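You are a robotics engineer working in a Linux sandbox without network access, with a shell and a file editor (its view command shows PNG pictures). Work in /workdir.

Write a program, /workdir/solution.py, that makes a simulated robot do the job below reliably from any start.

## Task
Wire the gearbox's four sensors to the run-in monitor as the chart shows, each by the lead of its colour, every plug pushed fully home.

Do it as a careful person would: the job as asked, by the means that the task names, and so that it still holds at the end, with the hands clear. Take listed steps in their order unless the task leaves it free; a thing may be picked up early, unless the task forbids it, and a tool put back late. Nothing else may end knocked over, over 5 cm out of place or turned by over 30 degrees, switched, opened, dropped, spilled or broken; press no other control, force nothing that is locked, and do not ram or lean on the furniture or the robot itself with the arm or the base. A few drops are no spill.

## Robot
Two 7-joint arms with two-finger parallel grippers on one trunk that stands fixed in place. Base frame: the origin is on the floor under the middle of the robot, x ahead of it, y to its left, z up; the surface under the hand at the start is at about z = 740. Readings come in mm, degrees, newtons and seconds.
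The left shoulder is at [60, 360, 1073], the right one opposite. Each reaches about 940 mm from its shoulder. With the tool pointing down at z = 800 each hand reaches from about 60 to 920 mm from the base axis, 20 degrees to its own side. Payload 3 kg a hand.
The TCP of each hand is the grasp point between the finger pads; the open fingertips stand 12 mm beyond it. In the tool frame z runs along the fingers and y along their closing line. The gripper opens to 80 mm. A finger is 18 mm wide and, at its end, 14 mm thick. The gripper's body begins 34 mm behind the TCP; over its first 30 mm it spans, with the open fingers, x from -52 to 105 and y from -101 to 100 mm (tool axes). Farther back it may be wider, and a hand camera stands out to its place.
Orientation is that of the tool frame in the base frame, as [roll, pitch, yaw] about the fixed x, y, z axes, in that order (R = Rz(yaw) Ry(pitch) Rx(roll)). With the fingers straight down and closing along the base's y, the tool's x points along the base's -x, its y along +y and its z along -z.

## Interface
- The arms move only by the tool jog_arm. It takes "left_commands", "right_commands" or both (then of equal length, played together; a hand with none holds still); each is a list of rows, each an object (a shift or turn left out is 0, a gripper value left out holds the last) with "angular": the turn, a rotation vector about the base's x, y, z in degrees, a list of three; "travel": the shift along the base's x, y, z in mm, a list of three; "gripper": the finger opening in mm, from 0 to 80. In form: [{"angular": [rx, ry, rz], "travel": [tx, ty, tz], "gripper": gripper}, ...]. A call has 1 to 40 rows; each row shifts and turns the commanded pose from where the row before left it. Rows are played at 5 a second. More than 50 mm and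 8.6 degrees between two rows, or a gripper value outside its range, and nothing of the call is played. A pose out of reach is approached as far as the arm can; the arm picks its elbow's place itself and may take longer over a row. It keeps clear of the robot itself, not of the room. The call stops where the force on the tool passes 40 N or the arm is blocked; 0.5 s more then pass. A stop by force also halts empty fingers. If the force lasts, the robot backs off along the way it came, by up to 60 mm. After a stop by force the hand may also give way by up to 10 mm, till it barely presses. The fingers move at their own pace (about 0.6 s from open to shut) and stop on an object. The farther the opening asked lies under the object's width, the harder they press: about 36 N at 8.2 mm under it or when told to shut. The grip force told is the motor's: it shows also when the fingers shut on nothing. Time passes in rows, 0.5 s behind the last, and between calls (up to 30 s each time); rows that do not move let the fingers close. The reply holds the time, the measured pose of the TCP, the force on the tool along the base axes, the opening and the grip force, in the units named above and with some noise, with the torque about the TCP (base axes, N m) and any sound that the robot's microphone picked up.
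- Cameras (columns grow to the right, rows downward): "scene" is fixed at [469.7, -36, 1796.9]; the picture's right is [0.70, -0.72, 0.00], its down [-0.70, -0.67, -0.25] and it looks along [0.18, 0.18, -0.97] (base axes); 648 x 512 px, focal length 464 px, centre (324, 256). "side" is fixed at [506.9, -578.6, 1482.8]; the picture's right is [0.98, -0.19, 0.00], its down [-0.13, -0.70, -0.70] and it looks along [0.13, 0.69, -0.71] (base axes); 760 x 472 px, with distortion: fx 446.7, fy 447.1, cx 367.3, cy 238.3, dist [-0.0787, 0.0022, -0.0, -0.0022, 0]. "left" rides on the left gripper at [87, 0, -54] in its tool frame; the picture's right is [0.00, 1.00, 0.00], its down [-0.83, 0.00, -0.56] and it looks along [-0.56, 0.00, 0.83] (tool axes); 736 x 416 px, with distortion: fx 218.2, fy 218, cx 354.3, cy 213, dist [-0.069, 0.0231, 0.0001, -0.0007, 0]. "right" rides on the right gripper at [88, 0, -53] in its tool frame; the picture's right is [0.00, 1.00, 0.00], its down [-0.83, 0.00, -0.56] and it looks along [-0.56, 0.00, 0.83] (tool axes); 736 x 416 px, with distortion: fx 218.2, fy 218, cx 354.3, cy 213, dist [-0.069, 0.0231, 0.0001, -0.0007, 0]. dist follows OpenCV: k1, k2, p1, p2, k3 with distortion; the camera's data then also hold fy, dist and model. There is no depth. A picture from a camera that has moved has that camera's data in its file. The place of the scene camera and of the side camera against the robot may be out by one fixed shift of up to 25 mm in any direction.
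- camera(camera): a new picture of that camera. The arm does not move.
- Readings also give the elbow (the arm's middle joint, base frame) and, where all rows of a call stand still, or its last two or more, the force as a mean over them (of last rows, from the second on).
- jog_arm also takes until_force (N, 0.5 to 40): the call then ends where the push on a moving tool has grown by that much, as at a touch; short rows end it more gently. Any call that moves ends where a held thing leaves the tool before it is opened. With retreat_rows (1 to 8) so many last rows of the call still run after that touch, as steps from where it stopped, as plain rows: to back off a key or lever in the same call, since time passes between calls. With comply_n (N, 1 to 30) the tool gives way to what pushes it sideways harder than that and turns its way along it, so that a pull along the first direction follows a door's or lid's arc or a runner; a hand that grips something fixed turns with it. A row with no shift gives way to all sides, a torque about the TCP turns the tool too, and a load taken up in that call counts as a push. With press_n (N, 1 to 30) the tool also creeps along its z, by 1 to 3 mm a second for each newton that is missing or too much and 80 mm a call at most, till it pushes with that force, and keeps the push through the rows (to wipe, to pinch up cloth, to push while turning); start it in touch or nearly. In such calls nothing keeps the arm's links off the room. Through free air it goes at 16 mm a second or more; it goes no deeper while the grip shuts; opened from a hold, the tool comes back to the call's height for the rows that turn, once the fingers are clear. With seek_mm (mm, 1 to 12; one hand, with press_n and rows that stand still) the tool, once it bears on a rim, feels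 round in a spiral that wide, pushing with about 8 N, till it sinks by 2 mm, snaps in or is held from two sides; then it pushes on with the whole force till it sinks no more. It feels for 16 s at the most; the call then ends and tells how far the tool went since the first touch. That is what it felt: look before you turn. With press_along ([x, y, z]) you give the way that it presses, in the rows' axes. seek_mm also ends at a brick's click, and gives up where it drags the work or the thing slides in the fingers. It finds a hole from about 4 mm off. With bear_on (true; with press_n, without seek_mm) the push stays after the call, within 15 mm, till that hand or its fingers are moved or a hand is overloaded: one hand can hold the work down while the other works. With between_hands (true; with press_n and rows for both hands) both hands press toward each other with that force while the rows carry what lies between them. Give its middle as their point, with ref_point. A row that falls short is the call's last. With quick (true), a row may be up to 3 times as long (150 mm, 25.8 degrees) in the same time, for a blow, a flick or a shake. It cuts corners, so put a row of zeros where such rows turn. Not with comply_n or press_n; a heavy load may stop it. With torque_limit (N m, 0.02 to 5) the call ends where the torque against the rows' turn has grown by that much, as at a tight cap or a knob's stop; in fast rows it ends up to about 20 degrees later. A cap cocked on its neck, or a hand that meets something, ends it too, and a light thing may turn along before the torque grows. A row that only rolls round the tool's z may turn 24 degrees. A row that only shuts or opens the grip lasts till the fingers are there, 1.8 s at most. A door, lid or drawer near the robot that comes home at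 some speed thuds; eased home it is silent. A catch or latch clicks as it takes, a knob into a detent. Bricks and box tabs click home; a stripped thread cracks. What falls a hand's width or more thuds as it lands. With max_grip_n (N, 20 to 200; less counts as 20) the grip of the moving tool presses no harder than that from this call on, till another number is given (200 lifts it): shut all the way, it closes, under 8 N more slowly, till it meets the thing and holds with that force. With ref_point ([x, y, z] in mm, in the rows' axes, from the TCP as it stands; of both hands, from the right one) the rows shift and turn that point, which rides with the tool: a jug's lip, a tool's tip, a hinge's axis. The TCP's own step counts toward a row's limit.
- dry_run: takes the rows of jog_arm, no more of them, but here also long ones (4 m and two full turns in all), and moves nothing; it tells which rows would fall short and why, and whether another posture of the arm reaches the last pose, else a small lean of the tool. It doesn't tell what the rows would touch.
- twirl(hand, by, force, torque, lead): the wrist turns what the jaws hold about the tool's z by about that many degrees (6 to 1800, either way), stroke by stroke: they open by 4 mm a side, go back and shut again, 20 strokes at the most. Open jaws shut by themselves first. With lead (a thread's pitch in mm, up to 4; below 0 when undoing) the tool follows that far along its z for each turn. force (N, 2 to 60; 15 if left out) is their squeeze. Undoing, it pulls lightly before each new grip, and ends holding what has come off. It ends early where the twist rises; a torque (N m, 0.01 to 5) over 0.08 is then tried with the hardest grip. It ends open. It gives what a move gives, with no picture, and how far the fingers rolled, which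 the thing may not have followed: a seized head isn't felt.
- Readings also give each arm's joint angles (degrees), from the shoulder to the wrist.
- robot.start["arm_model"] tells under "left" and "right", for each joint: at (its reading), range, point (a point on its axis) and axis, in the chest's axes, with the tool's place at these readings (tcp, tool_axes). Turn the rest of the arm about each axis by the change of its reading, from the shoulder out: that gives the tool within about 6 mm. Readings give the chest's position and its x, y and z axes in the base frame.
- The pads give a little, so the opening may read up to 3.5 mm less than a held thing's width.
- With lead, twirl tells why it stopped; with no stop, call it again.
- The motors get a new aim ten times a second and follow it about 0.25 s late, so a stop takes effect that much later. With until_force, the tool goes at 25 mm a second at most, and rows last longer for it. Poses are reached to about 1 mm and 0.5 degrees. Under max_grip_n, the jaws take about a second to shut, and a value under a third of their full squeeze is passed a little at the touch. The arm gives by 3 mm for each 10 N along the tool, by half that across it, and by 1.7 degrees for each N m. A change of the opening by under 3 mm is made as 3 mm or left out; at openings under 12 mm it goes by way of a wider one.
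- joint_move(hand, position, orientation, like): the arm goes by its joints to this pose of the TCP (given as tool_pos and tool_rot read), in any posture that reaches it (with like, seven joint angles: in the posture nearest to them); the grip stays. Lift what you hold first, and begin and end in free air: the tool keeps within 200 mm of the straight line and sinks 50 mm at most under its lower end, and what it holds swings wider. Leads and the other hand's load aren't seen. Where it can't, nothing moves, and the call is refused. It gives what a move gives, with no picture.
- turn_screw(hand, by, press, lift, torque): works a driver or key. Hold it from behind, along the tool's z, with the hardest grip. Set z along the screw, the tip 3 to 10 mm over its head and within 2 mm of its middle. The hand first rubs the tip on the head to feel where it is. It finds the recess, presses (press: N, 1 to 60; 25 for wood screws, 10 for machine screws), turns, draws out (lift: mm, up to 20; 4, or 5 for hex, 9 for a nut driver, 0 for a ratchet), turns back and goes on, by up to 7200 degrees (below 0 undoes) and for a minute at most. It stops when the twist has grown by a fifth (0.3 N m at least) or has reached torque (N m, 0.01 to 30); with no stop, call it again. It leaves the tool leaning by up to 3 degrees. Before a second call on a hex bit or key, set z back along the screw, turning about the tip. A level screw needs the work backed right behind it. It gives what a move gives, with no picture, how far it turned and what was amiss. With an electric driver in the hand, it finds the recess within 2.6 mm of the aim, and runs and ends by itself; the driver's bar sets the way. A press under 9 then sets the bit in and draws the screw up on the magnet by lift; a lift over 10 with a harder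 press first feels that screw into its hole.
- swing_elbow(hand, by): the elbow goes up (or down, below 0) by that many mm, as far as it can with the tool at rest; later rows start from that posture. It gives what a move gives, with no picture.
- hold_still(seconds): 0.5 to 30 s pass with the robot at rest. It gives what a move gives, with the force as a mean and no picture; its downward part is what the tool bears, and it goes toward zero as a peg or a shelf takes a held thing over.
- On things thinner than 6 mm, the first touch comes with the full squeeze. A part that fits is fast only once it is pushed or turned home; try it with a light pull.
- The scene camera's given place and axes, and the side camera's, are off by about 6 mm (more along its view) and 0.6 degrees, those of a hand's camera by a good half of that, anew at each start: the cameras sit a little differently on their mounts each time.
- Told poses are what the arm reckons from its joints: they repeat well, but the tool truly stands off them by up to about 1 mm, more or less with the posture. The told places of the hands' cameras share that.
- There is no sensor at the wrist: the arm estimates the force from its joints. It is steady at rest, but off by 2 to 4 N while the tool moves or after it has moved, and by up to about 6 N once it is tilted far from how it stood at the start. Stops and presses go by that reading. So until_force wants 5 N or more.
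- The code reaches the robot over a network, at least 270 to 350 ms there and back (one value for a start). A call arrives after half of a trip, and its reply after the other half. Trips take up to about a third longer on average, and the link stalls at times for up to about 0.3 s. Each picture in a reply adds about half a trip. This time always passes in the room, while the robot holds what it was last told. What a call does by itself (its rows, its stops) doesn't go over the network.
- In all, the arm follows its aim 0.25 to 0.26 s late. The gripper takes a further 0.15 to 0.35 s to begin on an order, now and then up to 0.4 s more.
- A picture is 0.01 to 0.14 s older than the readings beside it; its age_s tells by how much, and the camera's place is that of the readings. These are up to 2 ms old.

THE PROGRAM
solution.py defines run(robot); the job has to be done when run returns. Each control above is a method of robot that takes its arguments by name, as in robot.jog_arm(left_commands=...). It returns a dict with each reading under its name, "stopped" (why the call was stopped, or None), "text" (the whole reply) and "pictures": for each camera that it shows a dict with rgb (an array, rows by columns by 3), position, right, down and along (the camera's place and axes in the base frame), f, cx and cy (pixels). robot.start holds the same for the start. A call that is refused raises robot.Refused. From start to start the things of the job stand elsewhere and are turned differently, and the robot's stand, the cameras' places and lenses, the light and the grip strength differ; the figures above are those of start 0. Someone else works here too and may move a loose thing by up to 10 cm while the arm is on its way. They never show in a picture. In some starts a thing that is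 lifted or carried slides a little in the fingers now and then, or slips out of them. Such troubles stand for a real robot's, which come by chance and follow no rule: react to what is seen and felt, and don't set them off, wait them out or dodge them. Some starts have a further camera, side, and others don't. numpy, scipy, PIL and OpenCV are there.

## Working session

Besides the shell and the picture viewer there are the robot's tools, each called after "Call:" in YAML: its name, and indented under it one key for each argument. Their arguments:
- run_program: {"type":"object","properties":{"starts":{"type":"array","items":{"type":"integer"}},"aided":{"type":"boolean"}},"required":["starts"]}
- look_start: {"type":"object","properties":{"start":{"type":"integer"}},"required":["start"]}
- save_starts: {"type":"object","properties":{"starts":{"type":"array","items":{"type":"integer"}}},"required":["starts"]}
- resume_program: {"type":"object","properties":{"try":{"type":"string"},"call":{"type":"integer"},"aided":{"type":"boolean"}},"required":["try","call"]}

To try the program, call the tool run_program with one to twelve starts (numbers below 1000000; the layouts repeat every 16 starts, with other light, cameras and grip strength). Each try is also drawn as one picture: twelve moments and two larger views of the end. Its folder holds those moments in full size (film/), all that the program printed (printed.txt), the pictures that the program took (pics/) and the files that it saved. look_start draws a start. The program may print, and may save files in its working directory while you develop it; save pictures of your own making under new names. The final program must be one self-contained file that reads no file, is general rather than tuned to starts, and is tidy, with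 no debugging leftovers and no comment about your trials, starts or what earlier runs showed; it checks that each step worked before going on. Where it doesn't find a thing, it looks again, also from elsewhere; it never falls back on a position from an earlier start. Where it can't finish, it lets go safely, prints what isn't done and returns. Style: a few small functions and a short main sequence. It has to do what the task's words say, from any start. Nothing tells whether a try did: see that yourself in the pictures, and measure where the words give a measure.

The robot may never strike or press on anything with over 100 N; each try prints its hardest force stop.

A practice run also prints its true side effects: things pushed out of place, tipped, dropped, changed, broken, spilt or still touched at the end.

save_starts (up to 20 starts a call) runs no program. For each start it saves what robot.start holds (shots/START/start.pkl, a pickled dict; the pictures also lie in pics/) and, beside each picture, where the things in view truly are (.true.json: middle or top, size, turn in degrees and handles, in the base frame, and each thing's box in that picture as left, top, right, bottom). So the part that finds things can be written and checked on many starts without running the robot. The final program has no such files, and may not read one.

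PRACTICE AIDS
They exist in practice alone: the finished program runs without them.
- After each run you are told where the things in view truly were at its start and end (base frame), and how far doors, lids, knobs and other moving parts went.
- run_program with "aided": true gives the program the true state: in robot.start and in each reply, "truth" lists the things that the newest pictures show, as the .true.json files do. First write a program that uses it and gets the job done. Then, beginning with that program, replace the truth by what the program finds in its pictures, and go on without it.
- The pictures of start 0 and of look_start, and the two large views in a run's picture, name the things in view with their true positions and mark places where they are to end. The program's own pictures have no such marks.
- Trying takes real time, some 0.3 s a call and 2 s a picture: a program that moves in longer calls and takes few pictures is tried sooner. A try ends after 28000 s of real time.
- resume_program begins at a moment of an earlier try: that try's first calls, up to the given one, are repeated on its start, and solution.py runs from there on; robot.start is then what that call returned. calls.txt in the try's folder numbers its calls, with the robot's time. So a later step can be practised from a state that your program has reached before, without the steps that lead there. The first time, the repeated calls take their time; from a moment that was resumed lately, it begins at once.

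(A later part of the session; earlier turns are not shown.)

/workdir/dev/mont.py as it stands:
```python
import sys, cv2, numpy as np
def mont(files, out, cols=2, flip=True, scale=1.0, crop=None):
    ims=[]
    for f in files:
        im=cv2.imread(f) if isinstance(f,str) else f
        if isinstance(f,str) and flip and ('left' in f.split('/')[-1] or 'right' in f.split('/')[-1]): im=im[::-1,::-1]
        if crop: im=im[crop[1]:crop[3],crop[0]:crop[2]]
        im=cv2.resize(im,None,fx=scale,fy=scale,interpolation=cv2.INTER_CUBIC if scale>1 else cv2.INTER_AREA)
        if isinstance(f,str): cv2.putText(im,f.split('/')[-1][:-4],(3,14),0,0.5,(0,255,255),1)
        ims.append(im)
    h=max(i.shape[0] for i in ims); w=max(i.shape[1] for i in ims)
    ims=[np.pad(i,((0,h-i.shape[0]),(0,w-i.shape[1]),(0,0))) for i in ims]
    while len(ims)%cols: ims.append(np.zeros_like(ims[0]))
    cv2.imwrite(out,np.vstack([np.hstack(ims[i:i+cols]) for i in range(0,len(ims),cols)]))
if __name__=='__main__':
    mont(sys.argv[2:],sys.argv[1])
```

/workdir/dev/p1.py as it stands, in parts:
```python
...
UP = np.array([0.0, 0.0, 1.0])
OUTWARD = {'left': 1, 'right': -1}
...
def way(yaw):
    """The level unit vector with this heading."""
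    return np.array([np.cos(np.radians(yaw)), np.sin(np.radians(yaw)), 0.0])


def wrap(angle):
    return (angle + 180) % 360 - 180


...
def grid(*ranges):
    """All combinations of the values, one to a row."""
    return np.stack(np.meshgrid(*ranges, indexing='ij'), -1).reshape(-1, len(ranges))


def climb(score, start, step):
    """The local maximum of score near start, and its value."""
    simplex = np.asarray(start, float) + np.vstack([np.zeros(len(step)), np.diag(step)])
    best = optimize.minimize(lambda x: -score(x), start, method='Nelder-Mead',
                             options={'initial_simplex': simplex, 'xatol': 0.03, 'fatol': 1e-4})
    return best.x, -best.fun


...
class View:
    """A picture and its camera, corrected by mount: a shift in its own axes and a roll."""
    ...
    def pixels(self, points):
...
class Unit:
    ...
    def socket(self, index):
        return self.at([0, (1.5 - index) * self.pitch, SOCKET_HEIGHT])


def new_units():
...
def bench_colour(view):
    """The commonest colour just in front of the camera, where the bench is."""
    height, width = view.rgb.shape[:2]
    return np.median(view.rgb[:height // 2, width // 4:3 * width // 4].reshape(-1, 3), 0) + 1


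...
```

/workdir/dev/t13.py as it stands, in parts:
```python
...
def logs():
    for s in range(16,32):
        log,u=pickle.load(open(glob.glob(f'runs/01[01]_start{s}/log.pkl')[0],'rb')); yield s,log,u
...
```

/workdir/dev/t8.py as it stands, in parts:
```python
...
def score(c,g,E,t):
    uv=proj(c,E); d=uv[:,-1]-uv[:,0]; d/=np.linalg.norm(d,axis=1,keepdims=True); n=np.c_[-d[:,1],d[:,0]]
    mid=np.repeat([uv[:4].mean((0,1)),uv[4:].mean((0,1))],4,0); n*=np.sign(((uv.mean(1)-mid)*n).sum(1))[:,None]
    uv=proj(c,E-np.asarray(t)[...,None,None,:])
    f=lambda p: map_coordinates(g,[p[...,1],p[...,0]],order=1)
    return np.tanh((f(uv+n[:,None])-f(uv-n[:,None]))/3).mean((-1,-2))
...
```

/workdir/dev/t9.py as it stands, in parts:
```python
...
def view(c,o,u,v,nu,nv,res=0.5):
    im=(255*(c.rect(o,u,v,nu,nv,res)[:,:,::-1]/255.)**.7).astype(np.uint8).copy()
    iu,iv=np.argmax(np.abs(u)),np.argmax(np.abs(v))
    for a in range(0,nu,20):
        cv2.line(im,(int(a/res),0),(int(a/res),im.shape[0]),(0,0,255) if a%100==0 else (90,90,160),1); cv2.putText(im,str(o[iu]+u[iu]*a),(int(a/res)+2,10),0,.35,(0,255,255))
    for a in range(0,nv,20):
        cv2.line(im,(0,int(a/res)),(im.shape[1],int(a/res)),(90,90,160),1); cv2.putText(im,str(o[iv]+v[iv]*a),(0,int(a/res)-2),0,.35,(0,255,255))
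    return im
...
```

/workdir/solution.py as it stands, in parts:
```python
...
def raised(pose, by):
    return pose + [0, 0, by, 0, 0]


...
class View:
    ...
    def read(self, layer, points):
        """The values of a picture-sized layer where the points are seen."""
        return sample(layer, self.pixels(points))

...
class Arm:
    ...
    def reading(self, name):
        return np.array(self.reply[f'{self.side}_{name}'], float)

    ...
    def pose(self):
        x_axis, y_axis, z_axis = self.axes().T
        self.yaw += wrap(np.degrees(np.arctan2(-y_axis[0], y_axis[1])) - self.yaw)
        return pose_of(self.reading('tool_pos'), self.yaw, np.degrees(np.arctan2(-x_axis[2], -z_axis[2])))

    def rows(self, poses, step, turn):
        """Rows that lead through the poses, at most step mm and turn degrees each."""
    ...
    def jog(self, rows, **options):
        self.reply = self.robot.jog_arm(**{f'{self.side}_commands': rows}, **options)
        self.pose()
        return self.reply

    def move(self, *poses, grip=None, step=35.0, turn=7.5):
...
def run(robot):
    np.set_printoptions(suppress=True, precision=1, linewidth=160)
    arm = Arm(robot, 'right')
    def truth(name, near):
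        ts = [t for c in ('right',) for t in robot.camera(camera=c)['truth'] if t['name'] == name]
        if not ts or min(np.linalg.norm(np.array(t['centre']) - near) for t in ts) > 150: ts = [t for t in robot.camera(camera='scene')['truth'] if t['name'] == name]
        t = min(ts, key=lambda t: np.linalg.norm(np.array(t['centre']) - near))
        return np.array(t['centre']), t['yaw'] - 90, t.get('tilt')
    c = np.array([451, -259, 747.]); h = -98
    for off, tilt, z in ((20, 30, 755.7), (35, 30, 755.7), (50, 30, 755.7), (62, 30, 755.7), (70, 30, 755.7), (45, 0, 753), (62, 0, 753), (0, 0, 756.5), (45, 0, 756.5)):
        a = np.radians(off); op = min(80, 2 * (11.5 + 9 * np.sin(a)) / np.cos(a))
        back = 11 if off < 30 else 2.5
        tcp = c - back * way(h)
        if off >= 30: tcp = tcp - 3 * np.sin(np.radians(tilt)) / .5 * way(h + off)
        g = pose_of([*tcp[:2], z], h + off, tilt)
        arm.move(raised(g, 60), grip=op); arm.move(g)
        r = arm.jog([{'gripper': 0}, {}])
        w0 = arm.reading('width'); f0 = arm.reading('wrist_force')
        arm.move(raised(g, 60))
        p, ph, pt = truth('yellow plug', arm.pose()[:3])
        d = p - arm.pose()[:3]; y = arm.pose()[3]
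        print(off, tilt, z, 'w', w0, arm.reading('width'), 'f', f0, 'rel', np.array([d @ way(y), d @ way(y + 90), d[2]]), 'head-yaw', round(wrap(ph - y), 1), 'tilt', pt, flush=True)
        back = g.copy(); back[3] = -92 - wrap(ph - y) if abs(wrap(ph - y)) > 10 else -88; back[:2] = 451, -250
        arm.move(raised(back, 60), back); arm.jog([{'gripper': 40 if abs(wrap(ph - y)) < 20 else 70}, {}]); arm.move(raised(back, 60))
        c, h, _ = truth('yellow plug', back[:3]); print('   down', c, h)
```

Call:
run_program:
  starts: [0]
  aided: true

```text
start 0: the program crashed; ended at 6 s after 2 calls; force stops 1, the hardest at 40 N; side effects: mw green lead b is still touched; picture: runs/013_start0/film.png
truly, at the start (base frame, mm): red lead middle [574.0, 77.0, 743.0]; red plug middle [614.0, 358.0, 747.0], turned -8.0 degrees; red plug middle [535.0, -205.0, 747.0], turned -8.0 degrees; blue lead middle [611.0, 174.0, 743.0]; blue plug middle [647.0, 457.0, 747.0], turned -7.0 degrees; blue plug middle [576.0, -108.0, 747.0], turned -7.0 degrees; yellow lead middle [493.0, 22.0, 743.0]; yellow plug middle [535.0, 304.0, 747.0], turned -8.0 degrees; yellow plug middle [451.0, -259.0, 747.0], turned -8.0 degrees; green lead middle [463.0, 125.0, 743.0]; green plug middle [496.0, 408.0, 747.0], turned -6.0 degrees; green plug middle [430.0, -158.0, 747.0], turned -6.0 degrees
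truly, at the end (base frame, mm): red lead middle [574.0, 77.0, 743.0]; red plug middle [614.0, 358.0, 747.0], turned -8.0 degrees; red plug middle [535.0, -205.0, 747.0], turned -8.0 degrees; blue lead middle [611.0, 174.0, 743.0]; blue plug middle [647.0, 457.0, 747.0], turned -7.0 degrees; blue plug middle [576.0, -108.0, 747.0], turned -7.0 degrees; yellow lead middle [493.0, 22.0, 743.0]; yellow plug middle [535.0, 304.0, 747.0], turned -8.0 degrees; yellow plug middle [451.0, -259.0, 747.0], turned -8.0 degrees; green lead middle [463.0, 125.0, 743.0]; green plug middle [496.0, 408.0, 747.0], turned -6.0 degrees; green plug middle [430.0, -158.0, 747.0], turned -6.0 degrees
Traceback (most recent call last):
  File "solution.py", line 328, in run
    arm.move(raised(g, 60), grip=op); arm.move(g)
                                      ~~~~~~~~^^^
  File "solution.py", line 190, in move
    raise Trouble(f"the {self.side} arm {self.reply['stopped']}")
<run_path>.Trouble: the right arm stopped in row 4 (right hand): the force on the tool passed its limit at 40 N (the readings are from after the stop); the commanded pose is now the measured one
```

```bash
cd /workdir; sed -i "s/c = np.array(\[451, -259, 747.\]); h = -98/c = np.array([430, -158, 747.]); h = -96/; s/truth('yellow plug'/truth('green plug'/g; s/back\[:2\] = 451, -250/back[:2] = 410, -150/" solution.py; grep -n "green" solution.py | tail -3
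```

```text
254:    top = (blue > 1.35 * green) & (blue > 1.9 * red) if unit.name == 'gearbox' else (red > 1.25) & (red > blue)
332:        p, ph, pt = truth('green plug', arm.pose()[:3])
337:        c, h, _ = truth('green plug', back[:3]); print('   down', c, h)
```

Call:
run_program:
  starts: [0]
  aided: true

```text
start 0: the program crashed; ended at 35 s after 20 calls; force stops 1, the hardest at 40 N; side effects: none; picture: runs/014_start0/film.png
truly, at the start (base frame, mm): red lead middle [574.0, 77.0, 743.0]; red plug middle [614.0, 358.0, 747.0], turned -8.0 degrees; red plug middle [535.0, -205.0, 747.0], turned -8.0 degrees; blue lead middle [611.0, 174.0, 743.0]; blue plug middle [647.0, 457.0, 747.0], turned -7.0 degrees; blue plug middle [576.0, -108.0, 747.0], turned -7.0 degrees; yellow lead middle [493.0, 22.0, 743.0]; yellow plug middle [535.0, 304.0, 747.0], turned -8.0 degrees; yellow plug middle [451.0, -259.0, 747.0], turned -8.0 degrees; green lead middle [463.0, 125.0, 743.0]; green plug middle [496.0, 408.0, 747.0], turned -6.0 degrees; green plug middle [430.0, -158.0, 747.0], turned -6.0 degrees
truly, at the end (base frame, mm): red lead middle [574.0, 77.0, 743.0]; red plug middle [614.0, 358.0, 747.0], turned -8.0 degrees; red plug middle [535.0, -205.0, 747.0], turned -8.0 degrees; blue lead middle [611.0, 174.0, 743.0]; blue plug middle [647.0, 457.0, 747.0], turned -7.0 degrees; blue plug middle [576.0, -108.0, 747.0], turned -7.0 degrees; yellow lead middle [493.0, 22.0, 743.0]; yellow plug middle [535.0, 304.0, 747.0], turned -8.0 degrees; yellow plug middle [451.0, -259.0, 747.0], turned -8.0 degrees; green lead middle [423.0, 125.0, 743.0]; green plug middle [504.0, 394.0, 747.0], turned -21.0 degrees; green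 plug middle [410.0, -157.0, 747.0], turned 4.0 degrees
20 30 755.7 w 12.5 12.5 f [-1.1 -0.5  0.4] rel [15.1  0.1 -9.3] head-yaw 2.2 tilt 90
   down [ 411. -165.  747.] -85.0
35 30 755.7 w 12.9 12.9 f [ 1.3 -2.5  0.2] rel [ 7.4  0.4 -8.4] head-yaw -0.0 tilt 90
   down [ 410. -157.  747.] -86.0
Traceback (most recent call last):
  File "solution.py", line 328, in run
    arm.move(raised(g, 60), grip=op); arm.move(g)
                                      ~~~~~~~~^^^
  File "solution.py", line 190, in move
    raise Trouble(f"the {self.side} arm {self.reply['stopped']}")
<run_path>.Trouble: the right arm stopped in row 4 (right hand): the force on the tool passed its limit at 40 N (the readings are from after the stop); the commanded pose is now the measured one
```

```bash
cd /workdir; ls runs/014_start0/film runs/014_start0/pics | tr '\n' ' '; tail -5 runs/014_start0/calls.txt
```

```text
runs/014_start0/film: 00_0s.png 01_6s.png 02_6s.png 03_12s.png 04_12s.png 05_18s.png 06_18s.png 07_23s.png 08_23s.png 09_30s.png 10_30s.png 11_35s.png  runs/014_start0/pics: 000_left.json 000_left.png 000_right.json 000_right.png 000_scene.json 000_scene.png 000_side.json 000_side.png 006_right.json 006_right.png 011_right.json 011_right.png 017_right.json 017_right.png 023_right.json 023_right.png 16 28.1 s jog_arm
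17 29.7 s jog_arm
18 30.1 s camera
19 32.9 s jog_arm
20 34.4 s jog_arm
```

View /workdir/runs/014_start0/film.png

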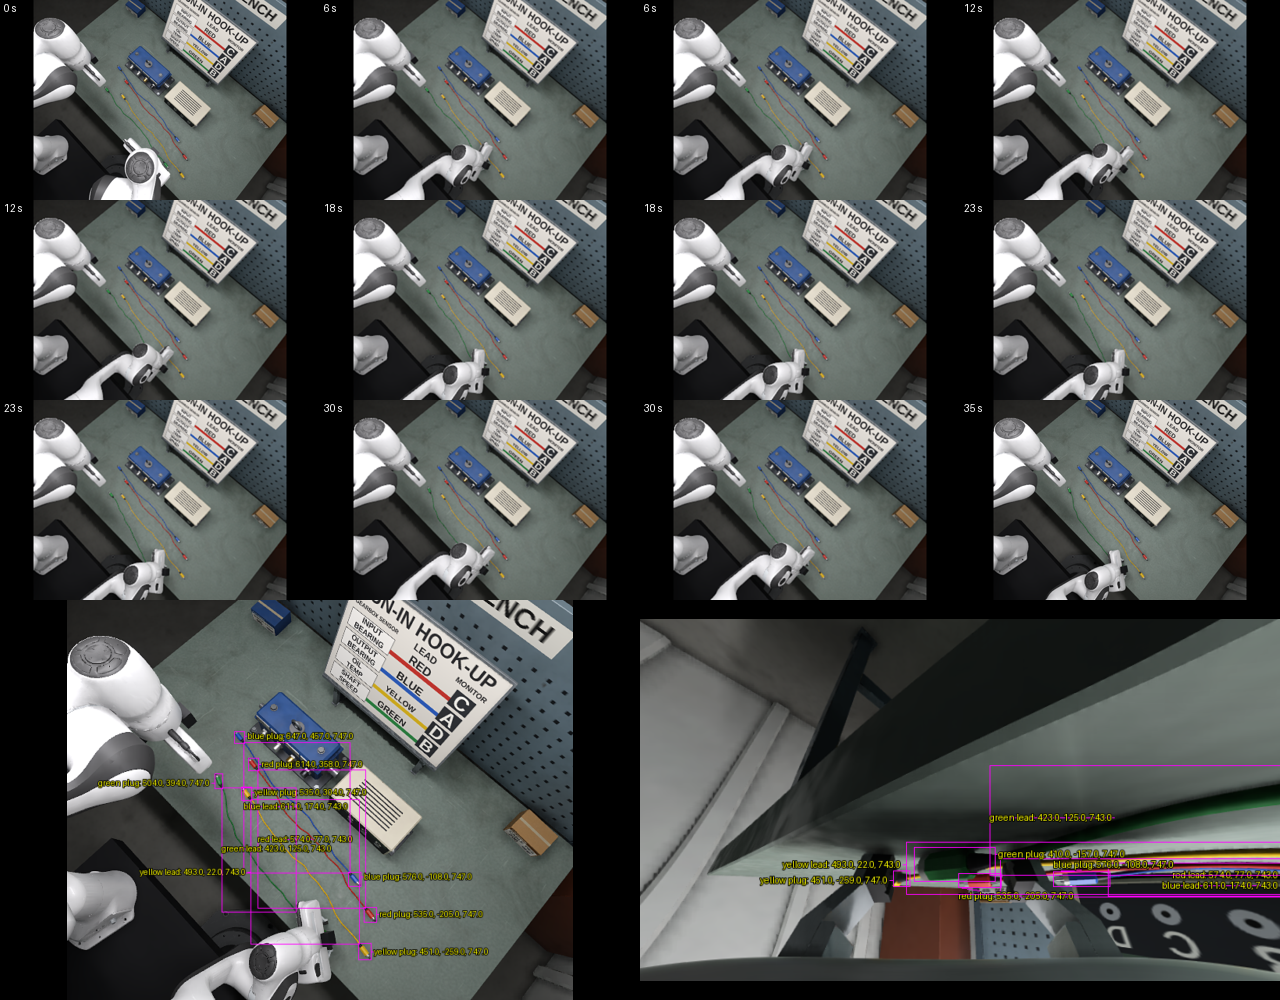

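```bash
cd /workdir; python - <<'E'
s=open('solution.py').read()
s=s.replace("arm.move(raised(g, 60), grip=op); arm.move(g)","arm.move(raised(g, 60), grip=op); arm.move(raised(g, 12)); arm.jog(arm.rows([g], 4, 2) + [{}, {}], until_force=10); print('   at', arm.pose() - g, arm.reading('wrist_force'), arm.reading('torque'), arm.reply['stopped'])")
s=s.replace("arm.move(raised(back, 60), back);","arm.move(raised(back, 60), raised(back, 12)); arm.jog(arm.rows([back], 4, 2), until_force=10);")
s=s.replace("back[:2] = 410, -150","back[:2] = 425, -158").replace("((20, 30, 755.7), (35, 30, 755.7), ","(")
open('solution.py','w').write(s)
E
```

```text
(no output)
```

Call:
run_program:
  starts: [0]
  aided: true

```text
start 0: the program ran to its end; ended at 136 s after 77 calls; force stops 0; side effects: none; picture: runs/015_start0/film.png
truly, at the start (base frame, mm): red lead middle [574.0, 77.0, 743.0]; red plug middle [614.0, 358.0, 747.0], turned -8.0 degrees; red plug middle [535.0, -205.0, 747.0], turned -8.0 degrees; blue lead middle [611.0, 174.0, 743.0]; blue plug middle [647.0, 457.0, 747.0], turned -7.0 degrees; blue plug middle [576.0, -108.0, 747.0], turned -7.0 degrees; yellow lead middle [493.0, 22.0, 743.0]; yellow plug middle [535.0, 304.0, 747.0], turned -8.0 degrees; yellow plug middle [451.0, -259.0, 747.0], turned -8.0 degrees; green lead middle [463.0, 125.0, 743.0]; green plug middle [496.0, 408.0, 747.0], turned -6.0 degrees; green plug middle [430.0, -158.0, 747.0], turned -6.0 degrees
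truly, at the end (base frame, mm): red lead middle [574.0, 77.0, 743.0]; red plug middle [614.0, 358.0, 747.0], turned -8.0 degrees; red plug middle [535.0, -205.0, 747.0], turned -8.0 degrees; blue lead middle [611.0, 174.0, 743.0]; blue plug middle [647.0, 457.0, 747.0], turned -7.0 degrees; blue plug middle [576.0, -108.0, 747.0], turned -7.0 degrees; yellow lead middle [493.0, 22.0, 743.0]; yellow plug middle [535.0, 304.0, 747.0], turned -8.0 degrees; yellow plug middle [452.0, -259.0, 747.0], turned -8.0 degrees; green lead middle [351.0, 80.0, 732.0]; green plug middle [454.0, 312.0, 747.0], turned -44.0 degrees; green plug middle [424.0, -166.0, 747.0], turned 41.0 degrees
   at [ 0.2 -0.   0.   0.3 -0.2] [ 1.2 -0.7 -1.8] [-0.1  0.3 -0.1] None
50 30 755.7 w 12.9 12.9 f [1.5 0.  0.8] rel [ 2.2 -0.2 -9.2] head-yaw 1.1 tilt 90
   down [ 426. -161.  747.] -84.0
   at [-0.5 -0.7 -0.1  0.2  0.1] [ 0.8 -0.9 -1.5] [-0.1  0.2 -0. ] None
62 30 755.7 w 12.9 12.9 f [ 0.8 -1.2 -1.5] rel [ 7.7  0.2 -9. ] head-yaw 1.8 tilt 90
   down [ 425. -166.  747.] -76.0
   at [-0.5 -0.   0.3  0.1 -0.1] [ 1.5  0.8 -1.4] [-0.2  0.3 -0. ] None
70 30 755.7 w 12.9 12.9 f [ 1.5  0.8 -1.4] rel [ 5.4  0.3 -8.8] head-yaw 0.2 tilt 90
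   down [ 424. -167.  747.] -68.0
   at [-0.4  0.1  0.1 -0.1  0.1] [-0.7 -1.5  0.5] [0.1 0.1 0. ] None
45 0 753 w 12.9 12.9 f [-1.1 -1.   0.2] rel [ 4.8 -0.  -6.1] head-yaw 1.9 tilt 90
   down [ 425. -166.  747.] -63.0
   at [-0.4 -0.7  0.6 -0.4 -0. ] [-2.  -1.8  0. ] [ 0.  -0.  -0.1] None
62 0 753 w 13.2 13.2 f [-2.2 -2.2  0.4] rel [-6.8 -0.5 -6.4] head-yaw 1.8 tilt 90
   down [ 424. -156.  747.] -50.0
   at [-0.2 -0.2  0.3  0.1 -0.3] [0.1 0.  1.1] [-0.1  0.2 -0.1] None
0 0 756.5 w 12.5 12.5 f [0.  0.  1.2] rel [ 11.   -0.  -10.3] head-yaw 1.3 tilt 91
   down [ 425. -173.  747.] -68.0
   at [-0.4 -0.5 -0.2  0.3 -0. ] [-1.  -0.7  0.2] [ 0.1 -0.  -0. ] None
45 0 756.5 w 12.5 12.5 f [-1.3 -0.8  0.5] rel [ 2.6  0.2 -9.7] head-yaw 2.7 tilt 91
   down [ 424. -166.  747.] -49.0
```

```bash
cd /workdir; cat > dev/p2.py <<'E'


# ---------------------------------------------------------------- seeing plugs

def tint(view, colour):
    """For each pixel, from 0 to 1, how plainly it shows this colour."""
    hue, strength = COLOURS[colour]
    hues, saturation, value = cv2.split(cv2.cvtColor(view.rgb / view.bench, cv2.COLOR_RGB2HSV))
    near = np.clip((28 - np.abs(wrap(hues - hue))) / 10, 0, 1)
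    return near * np.clip(saturation * value / (value + 0.1) / strength, 0, 1)


def outline_distance(view, centre, axis, part, pixels):
    """How far the pixels lie outside the outline of a round part of a plug."""
    side = np.cross(UP, axis)
    angles = np.arange(12) * np.pi / 6
    ring = np.outer(np.cos(angles), side) + np.outer(np.sin(angles), np.cross(axis, side))
    rims = np.concatenate([centre + along * axis + radius * ring for along, radius in part])
    corners = cv2.convexHull(view.pixels(rims).astype(np.float32))[:, 0]
    edges = np.roll(corners, -1, 0) - corners
    normals = edges[:, ::-1] * [1, -1] / (np.linalg.norm(edges, axis=1, keepdims=True) + 1e-9)
    return (pixels @ normals.T - (corners * normals).sum(1)).max(-1)


class Patch:
    """The part of a picture round a place where a plug of this colour is expected."""

    def __init__(self, view, layer, place, radius):
        column, row = view.pixels(place)
        reach = radius * view.focal[0] / np.linalg.norm(place - view.place) * 1.25
        height, width = layer.shape
        self.view = view
        self.pixels = grid(np.arange(max(int(column - reach), 0), min(int(column + reach), width)),
                           np.arange(max(int(row - reach), 0), min(int(row + reach), height)))
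        self.seen = layer[self.pixels[:, 1], self.pixels[:, 0]]

    def match(self, centre, axis):
        """From 0 to 1, how well a plug with this centre and axis explains the coloured pixels."""
        outside = outline_distance(self.view, centre, axis, BODY, self.pixels)
        body = np.clip(0.5 - outside / 1.5, 0, 1)
        weight = np.clip(4 - outside, 0, 1)
        if (self.view.place - centre) @ axis < BODY[0][0]:
            weight = weight * np.clip(outline_distance(self.view, centre, axis, BOOT, self.pixels), 0, 1)
        return 2 * (weight * body * self.seen).sum() / ((weight * (body ** 2 + self.seen ** 2)).sum() + 1e-6)
E
sed -i "s/^HUES = .*/COLOURS = {'red': (1, 0.7), 'yellow': (41, 0.78), 'green': (134, 0.55), 'blue': (224, 0.64)}\nBODY = ((-12.5, 7.7), (12.5, 7.7))\nBOOT = ((-22.5, 3.0), (-12.5, 5.0))/" dev/p1.py
cat > dev/t14.py <<'E'
import sys, pickle, glob, time; sys.path.insert(0,'dev')
exec(open('dev/p1.py').read()+open('dev/p2.py').read())
from t13 import logs
data=[]
for s,log,u in logs():
    for l in log:
        if l['tag'].startswith('hover'):
            v=View(l['pic'],l['mount']); cal=[k for k in log if k['tag']=='cal' and k['side']==l['side']]
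            v.bench=np.median([bench_colour(View(k['pic'])) for k in cal],0).astype(np.float32)
            t=min((t for t in l['truth'] if t['name']==l['tag'][6:]),key=lambda t:np.linalg.norm(t['centre']-l['tcp']))
            h=t['yaw']+90*OUTWARD[l['side']]; c=np.array(t['centre'])+[0,0,.5]
            data.append((s,l['side'],t['name'],Patch(v,tint(v,t['name'].split()[0]),c,26),c,h))
def sc(p):
    global BODY,BOOT
    BODY=((p[0],p[2]),(p[1],p[2])); BOOT=((p[0]-10,3),(p[0],p[3]))
    return np.mean([P.match(c,way(h)) for s,sd,n,P,c,h in data])
p,f=climb(sc,[-15,10,7.7,5],[1,1,.5,.5]); print(p,f)
sc(p); mid=(p[0]+p[1])/2; E=[]
for s,sd,n,P,c,h in data:
    t=time.time(); x,f=climb(lambda x:P.match(c+x[0]*way(h)+x[1]*way(h+90),way(h+x[2])),[2,2,5],[2,2,8]); E.append([*x,f,time.time()-t])
print(np.mean(E,0),np.std(E,0),np.abs(E).max(0),np.min(E,0))
E
python dev/t14.py
```

```text
[-14.45   7.98   7.21   4.83] 0.9639804357351942
[ 0.04 -0.06 -0.29  0.99  0.14] [0.97 0.58 0.83 0.   0.01] [2.56 1.39 3.89 0.99 0.17] [-2.05 -1.39 -1.43  0.98  0.11]
```

```bash
cd /workdir; python - <<'E'
s=open('dev/p1.py').read()
s=s.replace("BODY = ((-12.5, 7.7), (12.5, 7.7))\nBOOT = ((-22.5, 3.0), (-12.5, 5.0))",
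"""
# A plug, measured from its middle toward its pin: parts as ((along, radius), (along, radius)).
BODY = ((-14.5, 7.25), (8.0, 7.25))
BOOT = ((-25.0, 3.0), (-14.5, 4.8))
SHOULDER, PIN_TIP, PLUG_RADIUS = 15.5, 25.5, 7.5
""")
open('dev/p1.py','w').write(s)
E
cat >> dev/p2.py <<'E'


@dataclass(eq=False)
class Plug:
    colour: str
    centre: np.ndarray
    heading: float
    fit: float = 0.0


def fit_lying(view, layer, plug):
    """The plug on the bench that best explains the picture, starting from a guess."""
    patch = Patch(view, layer, plug.centre, 30)
    (x, y, heading), fit = climb(lambda p: patch.match(np.array([p[0], p[1], plug.centre[2]]), way(p[2])),
                                 [*plug.centre[:2], plug.heading], [3, 3, 10])
    return Plug(plug.colour, np.array([x, y, plug.centre[2]]), wrap(heading), fit)


def likeness(view, layer, centre, headings):
    """For each heading, how much a coloured body, a black boot and a cord are seen in line."""
    def at(layer, along, across):
        offsets = grid(along, across) @ np.array([[way(h), way(h + 90)] for h in headings])
        return view.read(layer, centre + offsets).reshape(len(headings), len(along), len(across))

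    brightness = (view.rgb / view.bench).max(2)
    body = at(layer, [-8, -4, 0, 4, 8], [-4, 0, 4]).mean((1, 2))
    beside = at(layer, [-8, 0, 8], [-12, 12]).mean((1, 2)) + at(layer, [-16, 16], [-3, 3]).mean((1, 2))
    cord = at(layer, [-27, -32, -37], np.arange(-8, 9, 2)).max(2).mean(1)
    boot = at(brightness, [-15, -17, -19], [0]).mean((1, 2)) / np.median(at(brightness, [-17], [-14, 14]))
    return body - beside / 2 + 0.4 * cord + 0.4 * np.clip(1 - boot, 0, 1)


def find_lying(view, layer, colour, spot):
    """The plug whose body is seen at this spot."""
    headings = np.arange(-180, 180, 10)
    scores = likeness(view, layer, spot, headings)
    heading = headings[scores.argmax()]
    plug = fit_lying(view, layer, Plug(colour, spot + 3 * way(heading), heading))
    both = likeness(view, layer, plug.centre - 3 * way(plug.heading), [plug.heading, plug.heading + 180])
    if both[1] > both[0]:
        plug = fit_lying(view, layer, Plug(colour, plug.centre - 6 * way(plug.heading), plug.heading + 180))
    plug.score = both
    return plug


class Site:
    """A map of the bench: heights of what the hands must not touch, and where the cords lie."""
    CELL = 2.0

    def __init__(self, units):
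        self.units = units
        middle = (units[0].origin + units[1].origin) / 2
        self.level = middle[2]
        self.corner = middle[:2] - [450, 700]
        self.heights = np.zeros((375, 700), np.float32)
        self.cords = {}
        for unit in units:
            for front, back, centre, half, height in [*unit.blocks, (120, 300, 0, 600, 150)]:
                self.add(unit.at(grid([front - 3, back + 3], [centre - half - 3, centre + half + 3], [0])), height + 3)

    def cells(self, points):
        index = np.rint((points[..., :2] - self.corner) / self.CELL).astype(int)
        return tuple(np.clip(index[..., k], 0, self.heights.shape[k] - 1) for k in (0, 1))

    def points(self, height):
        rows, columns = self.heights.shape
        flat = grid(np.arange(rows), np.arange(columns)) * self.CELL + self.corner
        return np.c_[flat, np.full(len(flat), self.level + height)].reshape(rows, columns, 3)

    def add(self, corners, height):
        block = np.zeros_like(self.heights)
        outline = cv2.convexHull(np.stack(self.cells(corners)[::-1], -1).astype(np.int32))
        self.heights = np.maximum(self.heights, cv2.fillConvexPoly(block, outline, float(height)))


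def without_units(view, layer, units):
    """The layer with the units blanked, for the gearbox is blue and has a brass socket."""
    layer = layer.copy()
    for unit in units:
        for front, back, centre, half, height in unit.blocks:
            if height > 20:
                corners = unit.at(grid([front - 2, back], [centre - half - 2, centre + half + 2], [10 if front else 30, height + 2]))
                cv2.fillConvexPoly(layer, cv2.convexHull(view.pixels(corners).astype(np.int32)), 0.0)
    return layer


def find_plugs(site, views):
    """All plugs seen lying on the bench, the surest first.  Maps the cords as well."""
    points = site.points(PLUG_RADIUS)
    nearest = np.argmin([np.linalg.norm(points - view.place, axis=-1) for view in views], 0)
    pixels = [view.pixels(points).astype(np.float32) for view in views]
    plugs = []
    for colour in COLOURS:
        layers = [without_units(view, tint(view, colour), site.units) for view in views]
        site.cords[colour] = np.choose(nearest, [cv2.remap(layer, where, None, cv2.INTER_LINEAR)
                                                 for layer, where in zip(layers, pixels)])
        solid = cv2.GaussianBlur(site.cords[colour], (0, 0), 2.5)
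        solid[cv2.blur(site.cords[colour], (31, 31)) > 0.35] = 0
        for _ in range(4):
            cell = np.unravel_index(solid.argmax(), solid.shape)
            if solid[cell] < 0.45:
                break
            plug = find_lying(views[nearest[cell]], layers[nearest[cell]], colour, points[cell])
            plug.solid = solid[cell]
            solid[np.linalg.norm(points - points[cell], axis=-1) < 18] = 0
            plugs.append(plug)
    return sorted(plugs, key=lambda plug: -plug.fit)
E
cat > dev/t15.py <<'E'
import sys, pickle, glob, time; sys.path.insert(0,'dev')
exec(open('dev/p1.py').read()+open('dev/p2.py').read())
from t13 import logs
from mont import mont
E=[];ims=[]
for s,log,u in logs():
    units=new_units()
    for a,b in zip(units,u): a.origin,a.yaw=b
    views=[];T={}
    for l in log:
        if l['tag']=='survey':
            v=View(l['pic'],l['mount']); cal=[k for k in log if k['tag']=='cal' and k['side']==l['side']]
            v.bench=np.median([bench_colour(View(k['pic'])) for k in cal],0).astype(np.float32); views.append(v)
            T.update({(t['name'],tuple(t['centre'])):t for t in l['truth'] if 'plug' in t['name']})
    t0=time.time(); site=Site(units); P=find_plugs(site,views); dt=time.time()-t0
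    out=[]
    for p in P:
        t=min((t for t in T.values() if t['name'].startswith(p.colour)),key=lambda t:np.linalg.norm(t['centre']-p.centre))
        d=p.centre-t['centre']; h=t['yaw']+(90 if t['centre'][1]>u[0][0][1]-155 else -90)
        if np.linalg.norm(d)<8: E.append([d@way(h),d@way(h+90),wrap(p.heading-h),p.fit,p.solid,p.score.max(),abs(p.score[0]-p.score[1])])
        else: out.append((p.colour,np.round(p.centre[:2]-u[0][0][:2]),round(p.fit,2),round(float(p.solid),2),p.score))
    print(s,len(P)-len(out),len(T),round(dt,1),out)
    im=np.stack([site.cords['blue'],site.cords['green']+site.cords['yellow'],site.cords['red']+site.cords['yellow']],-1)*255+(site.heights[...,None]>0)*60
    ims.append(np.clip(im,0,255).astype(np.uint8)[::-1,::-1].copy())
print(np.mean(E,0),np.std(E,0),np.abs(E).max(0),np.min(E,0),sep='\n')
mont(ims[:8],'v/a.png',cols=2,scale=.8)
E
python dev/t15.py
```

```text
16 8 8 0.8 [('red', array([ 145., -858.]), np.float64(0.71), 0.81, array([0.34, 0.01], dtype=float32)), ('red', array([ 236., -858.]), np.float64(0.71), 0.89, array([0.42, 0.04], dtype=float32))]
17 7 8 1.0 [('red', array([ 291., -871.]), np.float64(0.77), 0.86, array([0.52, 0.18], dtype=float32)), ('blue', array([-107., -343.]), np.float64(0.72), 0.51, array([0.85, 0.68], dtype=float32)), ('red', array([ 246., -860.]), np.float64(0.7), 0.89, array([0.41, 0.02], dtype=float32)), ('blue', array([-107., -342.]), np.float64(0.7), 0.47, array([0.61, 0.66], dtype=float32)), ('red', array([ 237., -857.]), np.float64(0.67), 0.8, array([0.42, 0.43], dtype=float32))]
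18 8 8 0.9 [('red', array([ 260., -851.]), np.float64(0.76), 0.86, array([0.6 , 0.23], dtype=float32)), ('red', array([ 192., -860.]), np.float64(0.69), 0.69, array([0.29, 0.02], dtype=float32)), ('blue', array([ -60., -364.]), np.float64(0.64), 0.46, array([0.63, 0.61], dtype=float32)), ('blue', array([-78.,  78.]), np.float64(0.64), 0.46, array([0.75, 0.54], dtype=float32))]
19 8 8 0.8 [('red', array([ 152., -856.]), np.float64(0.8), 0.72, array([0.31, 0.02], dtype=float32)), ('blue', array([-208., -492.]), np.float64(0.72), 0.5, array([0.94, 0.7 ], dtype=float32)), ('red', array([ 254., -855.]), np.float64(0.69), 0.84, array([0.55, 0.16], dtype=float32)), ('blue', array([-199., -429.]), np.float64(0.68), 0.47, array([0.72, 0.49], dtype=float32))]
20 7 8 0.8 [('red', array([  78., -858.]), np.float64(0.8), 0.7, array([0.59, 0.29], dtype=float32)), ('red', array([ 120., -860.]), np.float64(0.7), 0.72, array([ 0.32, -0.01], dtype=float32)), ('red', array([ 257., -857.]), np.float64(0.69), 0.94, array([0.53, 0.17], dtype=float32)), ('blue', array([ -76., -140.]), np.float64(0.62), 0.5, array([0.58, 0.78], dtype=float32))]
21 8 8 0.8 [('blue', array([-108.,   27.]), np.float64(0.73), 0.48, array([0.91, 0.62], dtype=float32)), ('red', array([  85., -851.]), np.float64(0.73), 0.64, array([0.29, 0.09], dtype=float32)), ('blue', array([ -91., -338.]), np.float64(0.67), 0.47, array([0.69, 0.65], dtype=float32))]
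22 7 8 0.8 [('red', array([ 252., -857.]), np.float64(0.78), 0.82, array([0.55, 0.14], dtype=float32)), ('red', array([ 272., -873.]), np.float64(0.77), 0.88, array([0.61, 0.22], dtype=float32)), ('red', array([ 209., -859.]), np.float64(0.71), 0.79, array([0.33, 0.01], dtype=float32))]
23 8 8 0.8 [('red', array([  80., -854.]), np.float64(0.75), 0.69, array([0.6 , 0.33], dtype=float32)), ('blue', array([-118., -495.]), np.float64(0.7), 0.46, array([1.  , 0.74], dtype=float32)), ('red', array([ 256., -850.]), np.float64(0.69), 0.86, array([0.64, 0.24], dtype=float32)), ('blue', array([ -98., -106.]), np.float64(0.65), 0.47, array([0.72, 0.64], dtype=float32))]
24 8 8 0.8 [('red', array([ 318., -872.]), np.float64(0.77), 0.77, array([0.58, 0.22], dtype=float32)), ('red', array([ 247., -860.]), np.float64(0.71), 0.78, array([0.42, 0.07], dtype=float32)), ('blue', array([298., -10.]), np.float64(0.37), 0.45, array([0.67, 0.39], dtype=float32))]
25 8 8 0.7 [('red', array([  80., -852.]), np.float64(0.75), 0.65, array([0.58, 0.32], dtype=float32)), ('red', array([ 262., -847.]), np.float64(0.7), 0.83, array([0.56, 0.19], dtype=float32))]
26 8 8 0.9 [('red', array([ 258., -847.]), np.float64(0.76), 0.84, array([0.61, 0.25], dtype=float32)), ('red', array([  78., -853.]), np.float64(0.76), 0.63, array([0.13, 0.15], dtype=float32)), ('blue', array([-104.,  137.]), np.float64(0.67), 0.46, array([0.63, 0.52], dtype=float32))]
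27 8 8 0.8 [('red', array([ 274., -857.]), np.float64(0.73), 0.81, array([0.56, 0.21], dtype=float32)), ('red', array([ 243., -859.]), np.float64(0.71), 0.81, array([0.42, 0.04], dtype=float32))]
28 8 8 0.9 [('blue', array([-61., 158.]), np.float64(0.73), 0.49, array([0.91, 0.66], dtype=float32)), ('red', array([ 241., -862.]), np.float64(0.72), 0.71, array([0.16, 0.3 ], dtype=float32)), ('red', array([ 208., -861.]), np.float64(0.71), 0.69, array([0.31, 0.02], dtype=float32))]
29 7 8 0.9 [('red', array([ 213., -858.]), np.float64(0.79), 0.79, array([0.43, 0.09], dtype=float32)), ('red', array([ 280., -870.]), np.float64(0.79), 0.89, array([0.52, 0.16], dtype=float32)), ('blue', array([ -6., -90.]), np.float64(0.78), 0.64, array([0.78, 0.69], dtype=float32)), ('blue', array([ -6., -55.]), np.float64(0.76), 0.64, array([0.9, 0.8], dtype=float32)), ('red', array([ 225., -878.]), np.float64(0.74), 0.77, array([0.35, 0.34], dtype=float32)), ('yellow', array([ -32., -361.]), np.float64(0.67), 0.46, array([0.6 , 0.55], dtype=float32))]
30 8 8 0.9 [('red', array([ 252., -846.]), np.float64(0.78), 0.86, array([0.63, 0.28], dtype=float32)), ('red', array([  86., -855.]), np.float64(0.74), 0.64, array([0.26, 0.07], dtype=float32)), ('blue', array([-202., -462.]), np.float64(0.65), 0.46, array([0.67, 0.71], dtype=float32)), ('blue', array([-187., -412.]), np.float64(0.64), 0.46, array([0.7 , 0.55], dtype=float32))]
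31 8 8 0.8 [('red', array([ 267., -879.]), np.float64(0.77), 0.86, array([0.59, 0.21], dtype=float32)), ('red', array([  88., -856.]), np.float64(0.75), 0.74, array([0.19, 0.1 ], dtype=float32))]
[ 0.98  0.13 -0.16  0.97  0.83  1.36  0.5 ]
[1.63 1.66 1.77 0.02 0.06 0.07 0.04]
[4.41 3.77 7.28 0.99 0.91 1.54 0.6 ]
[-2.81 -3.39 -4.64  0.92  0.61  1.15  0.38]
```

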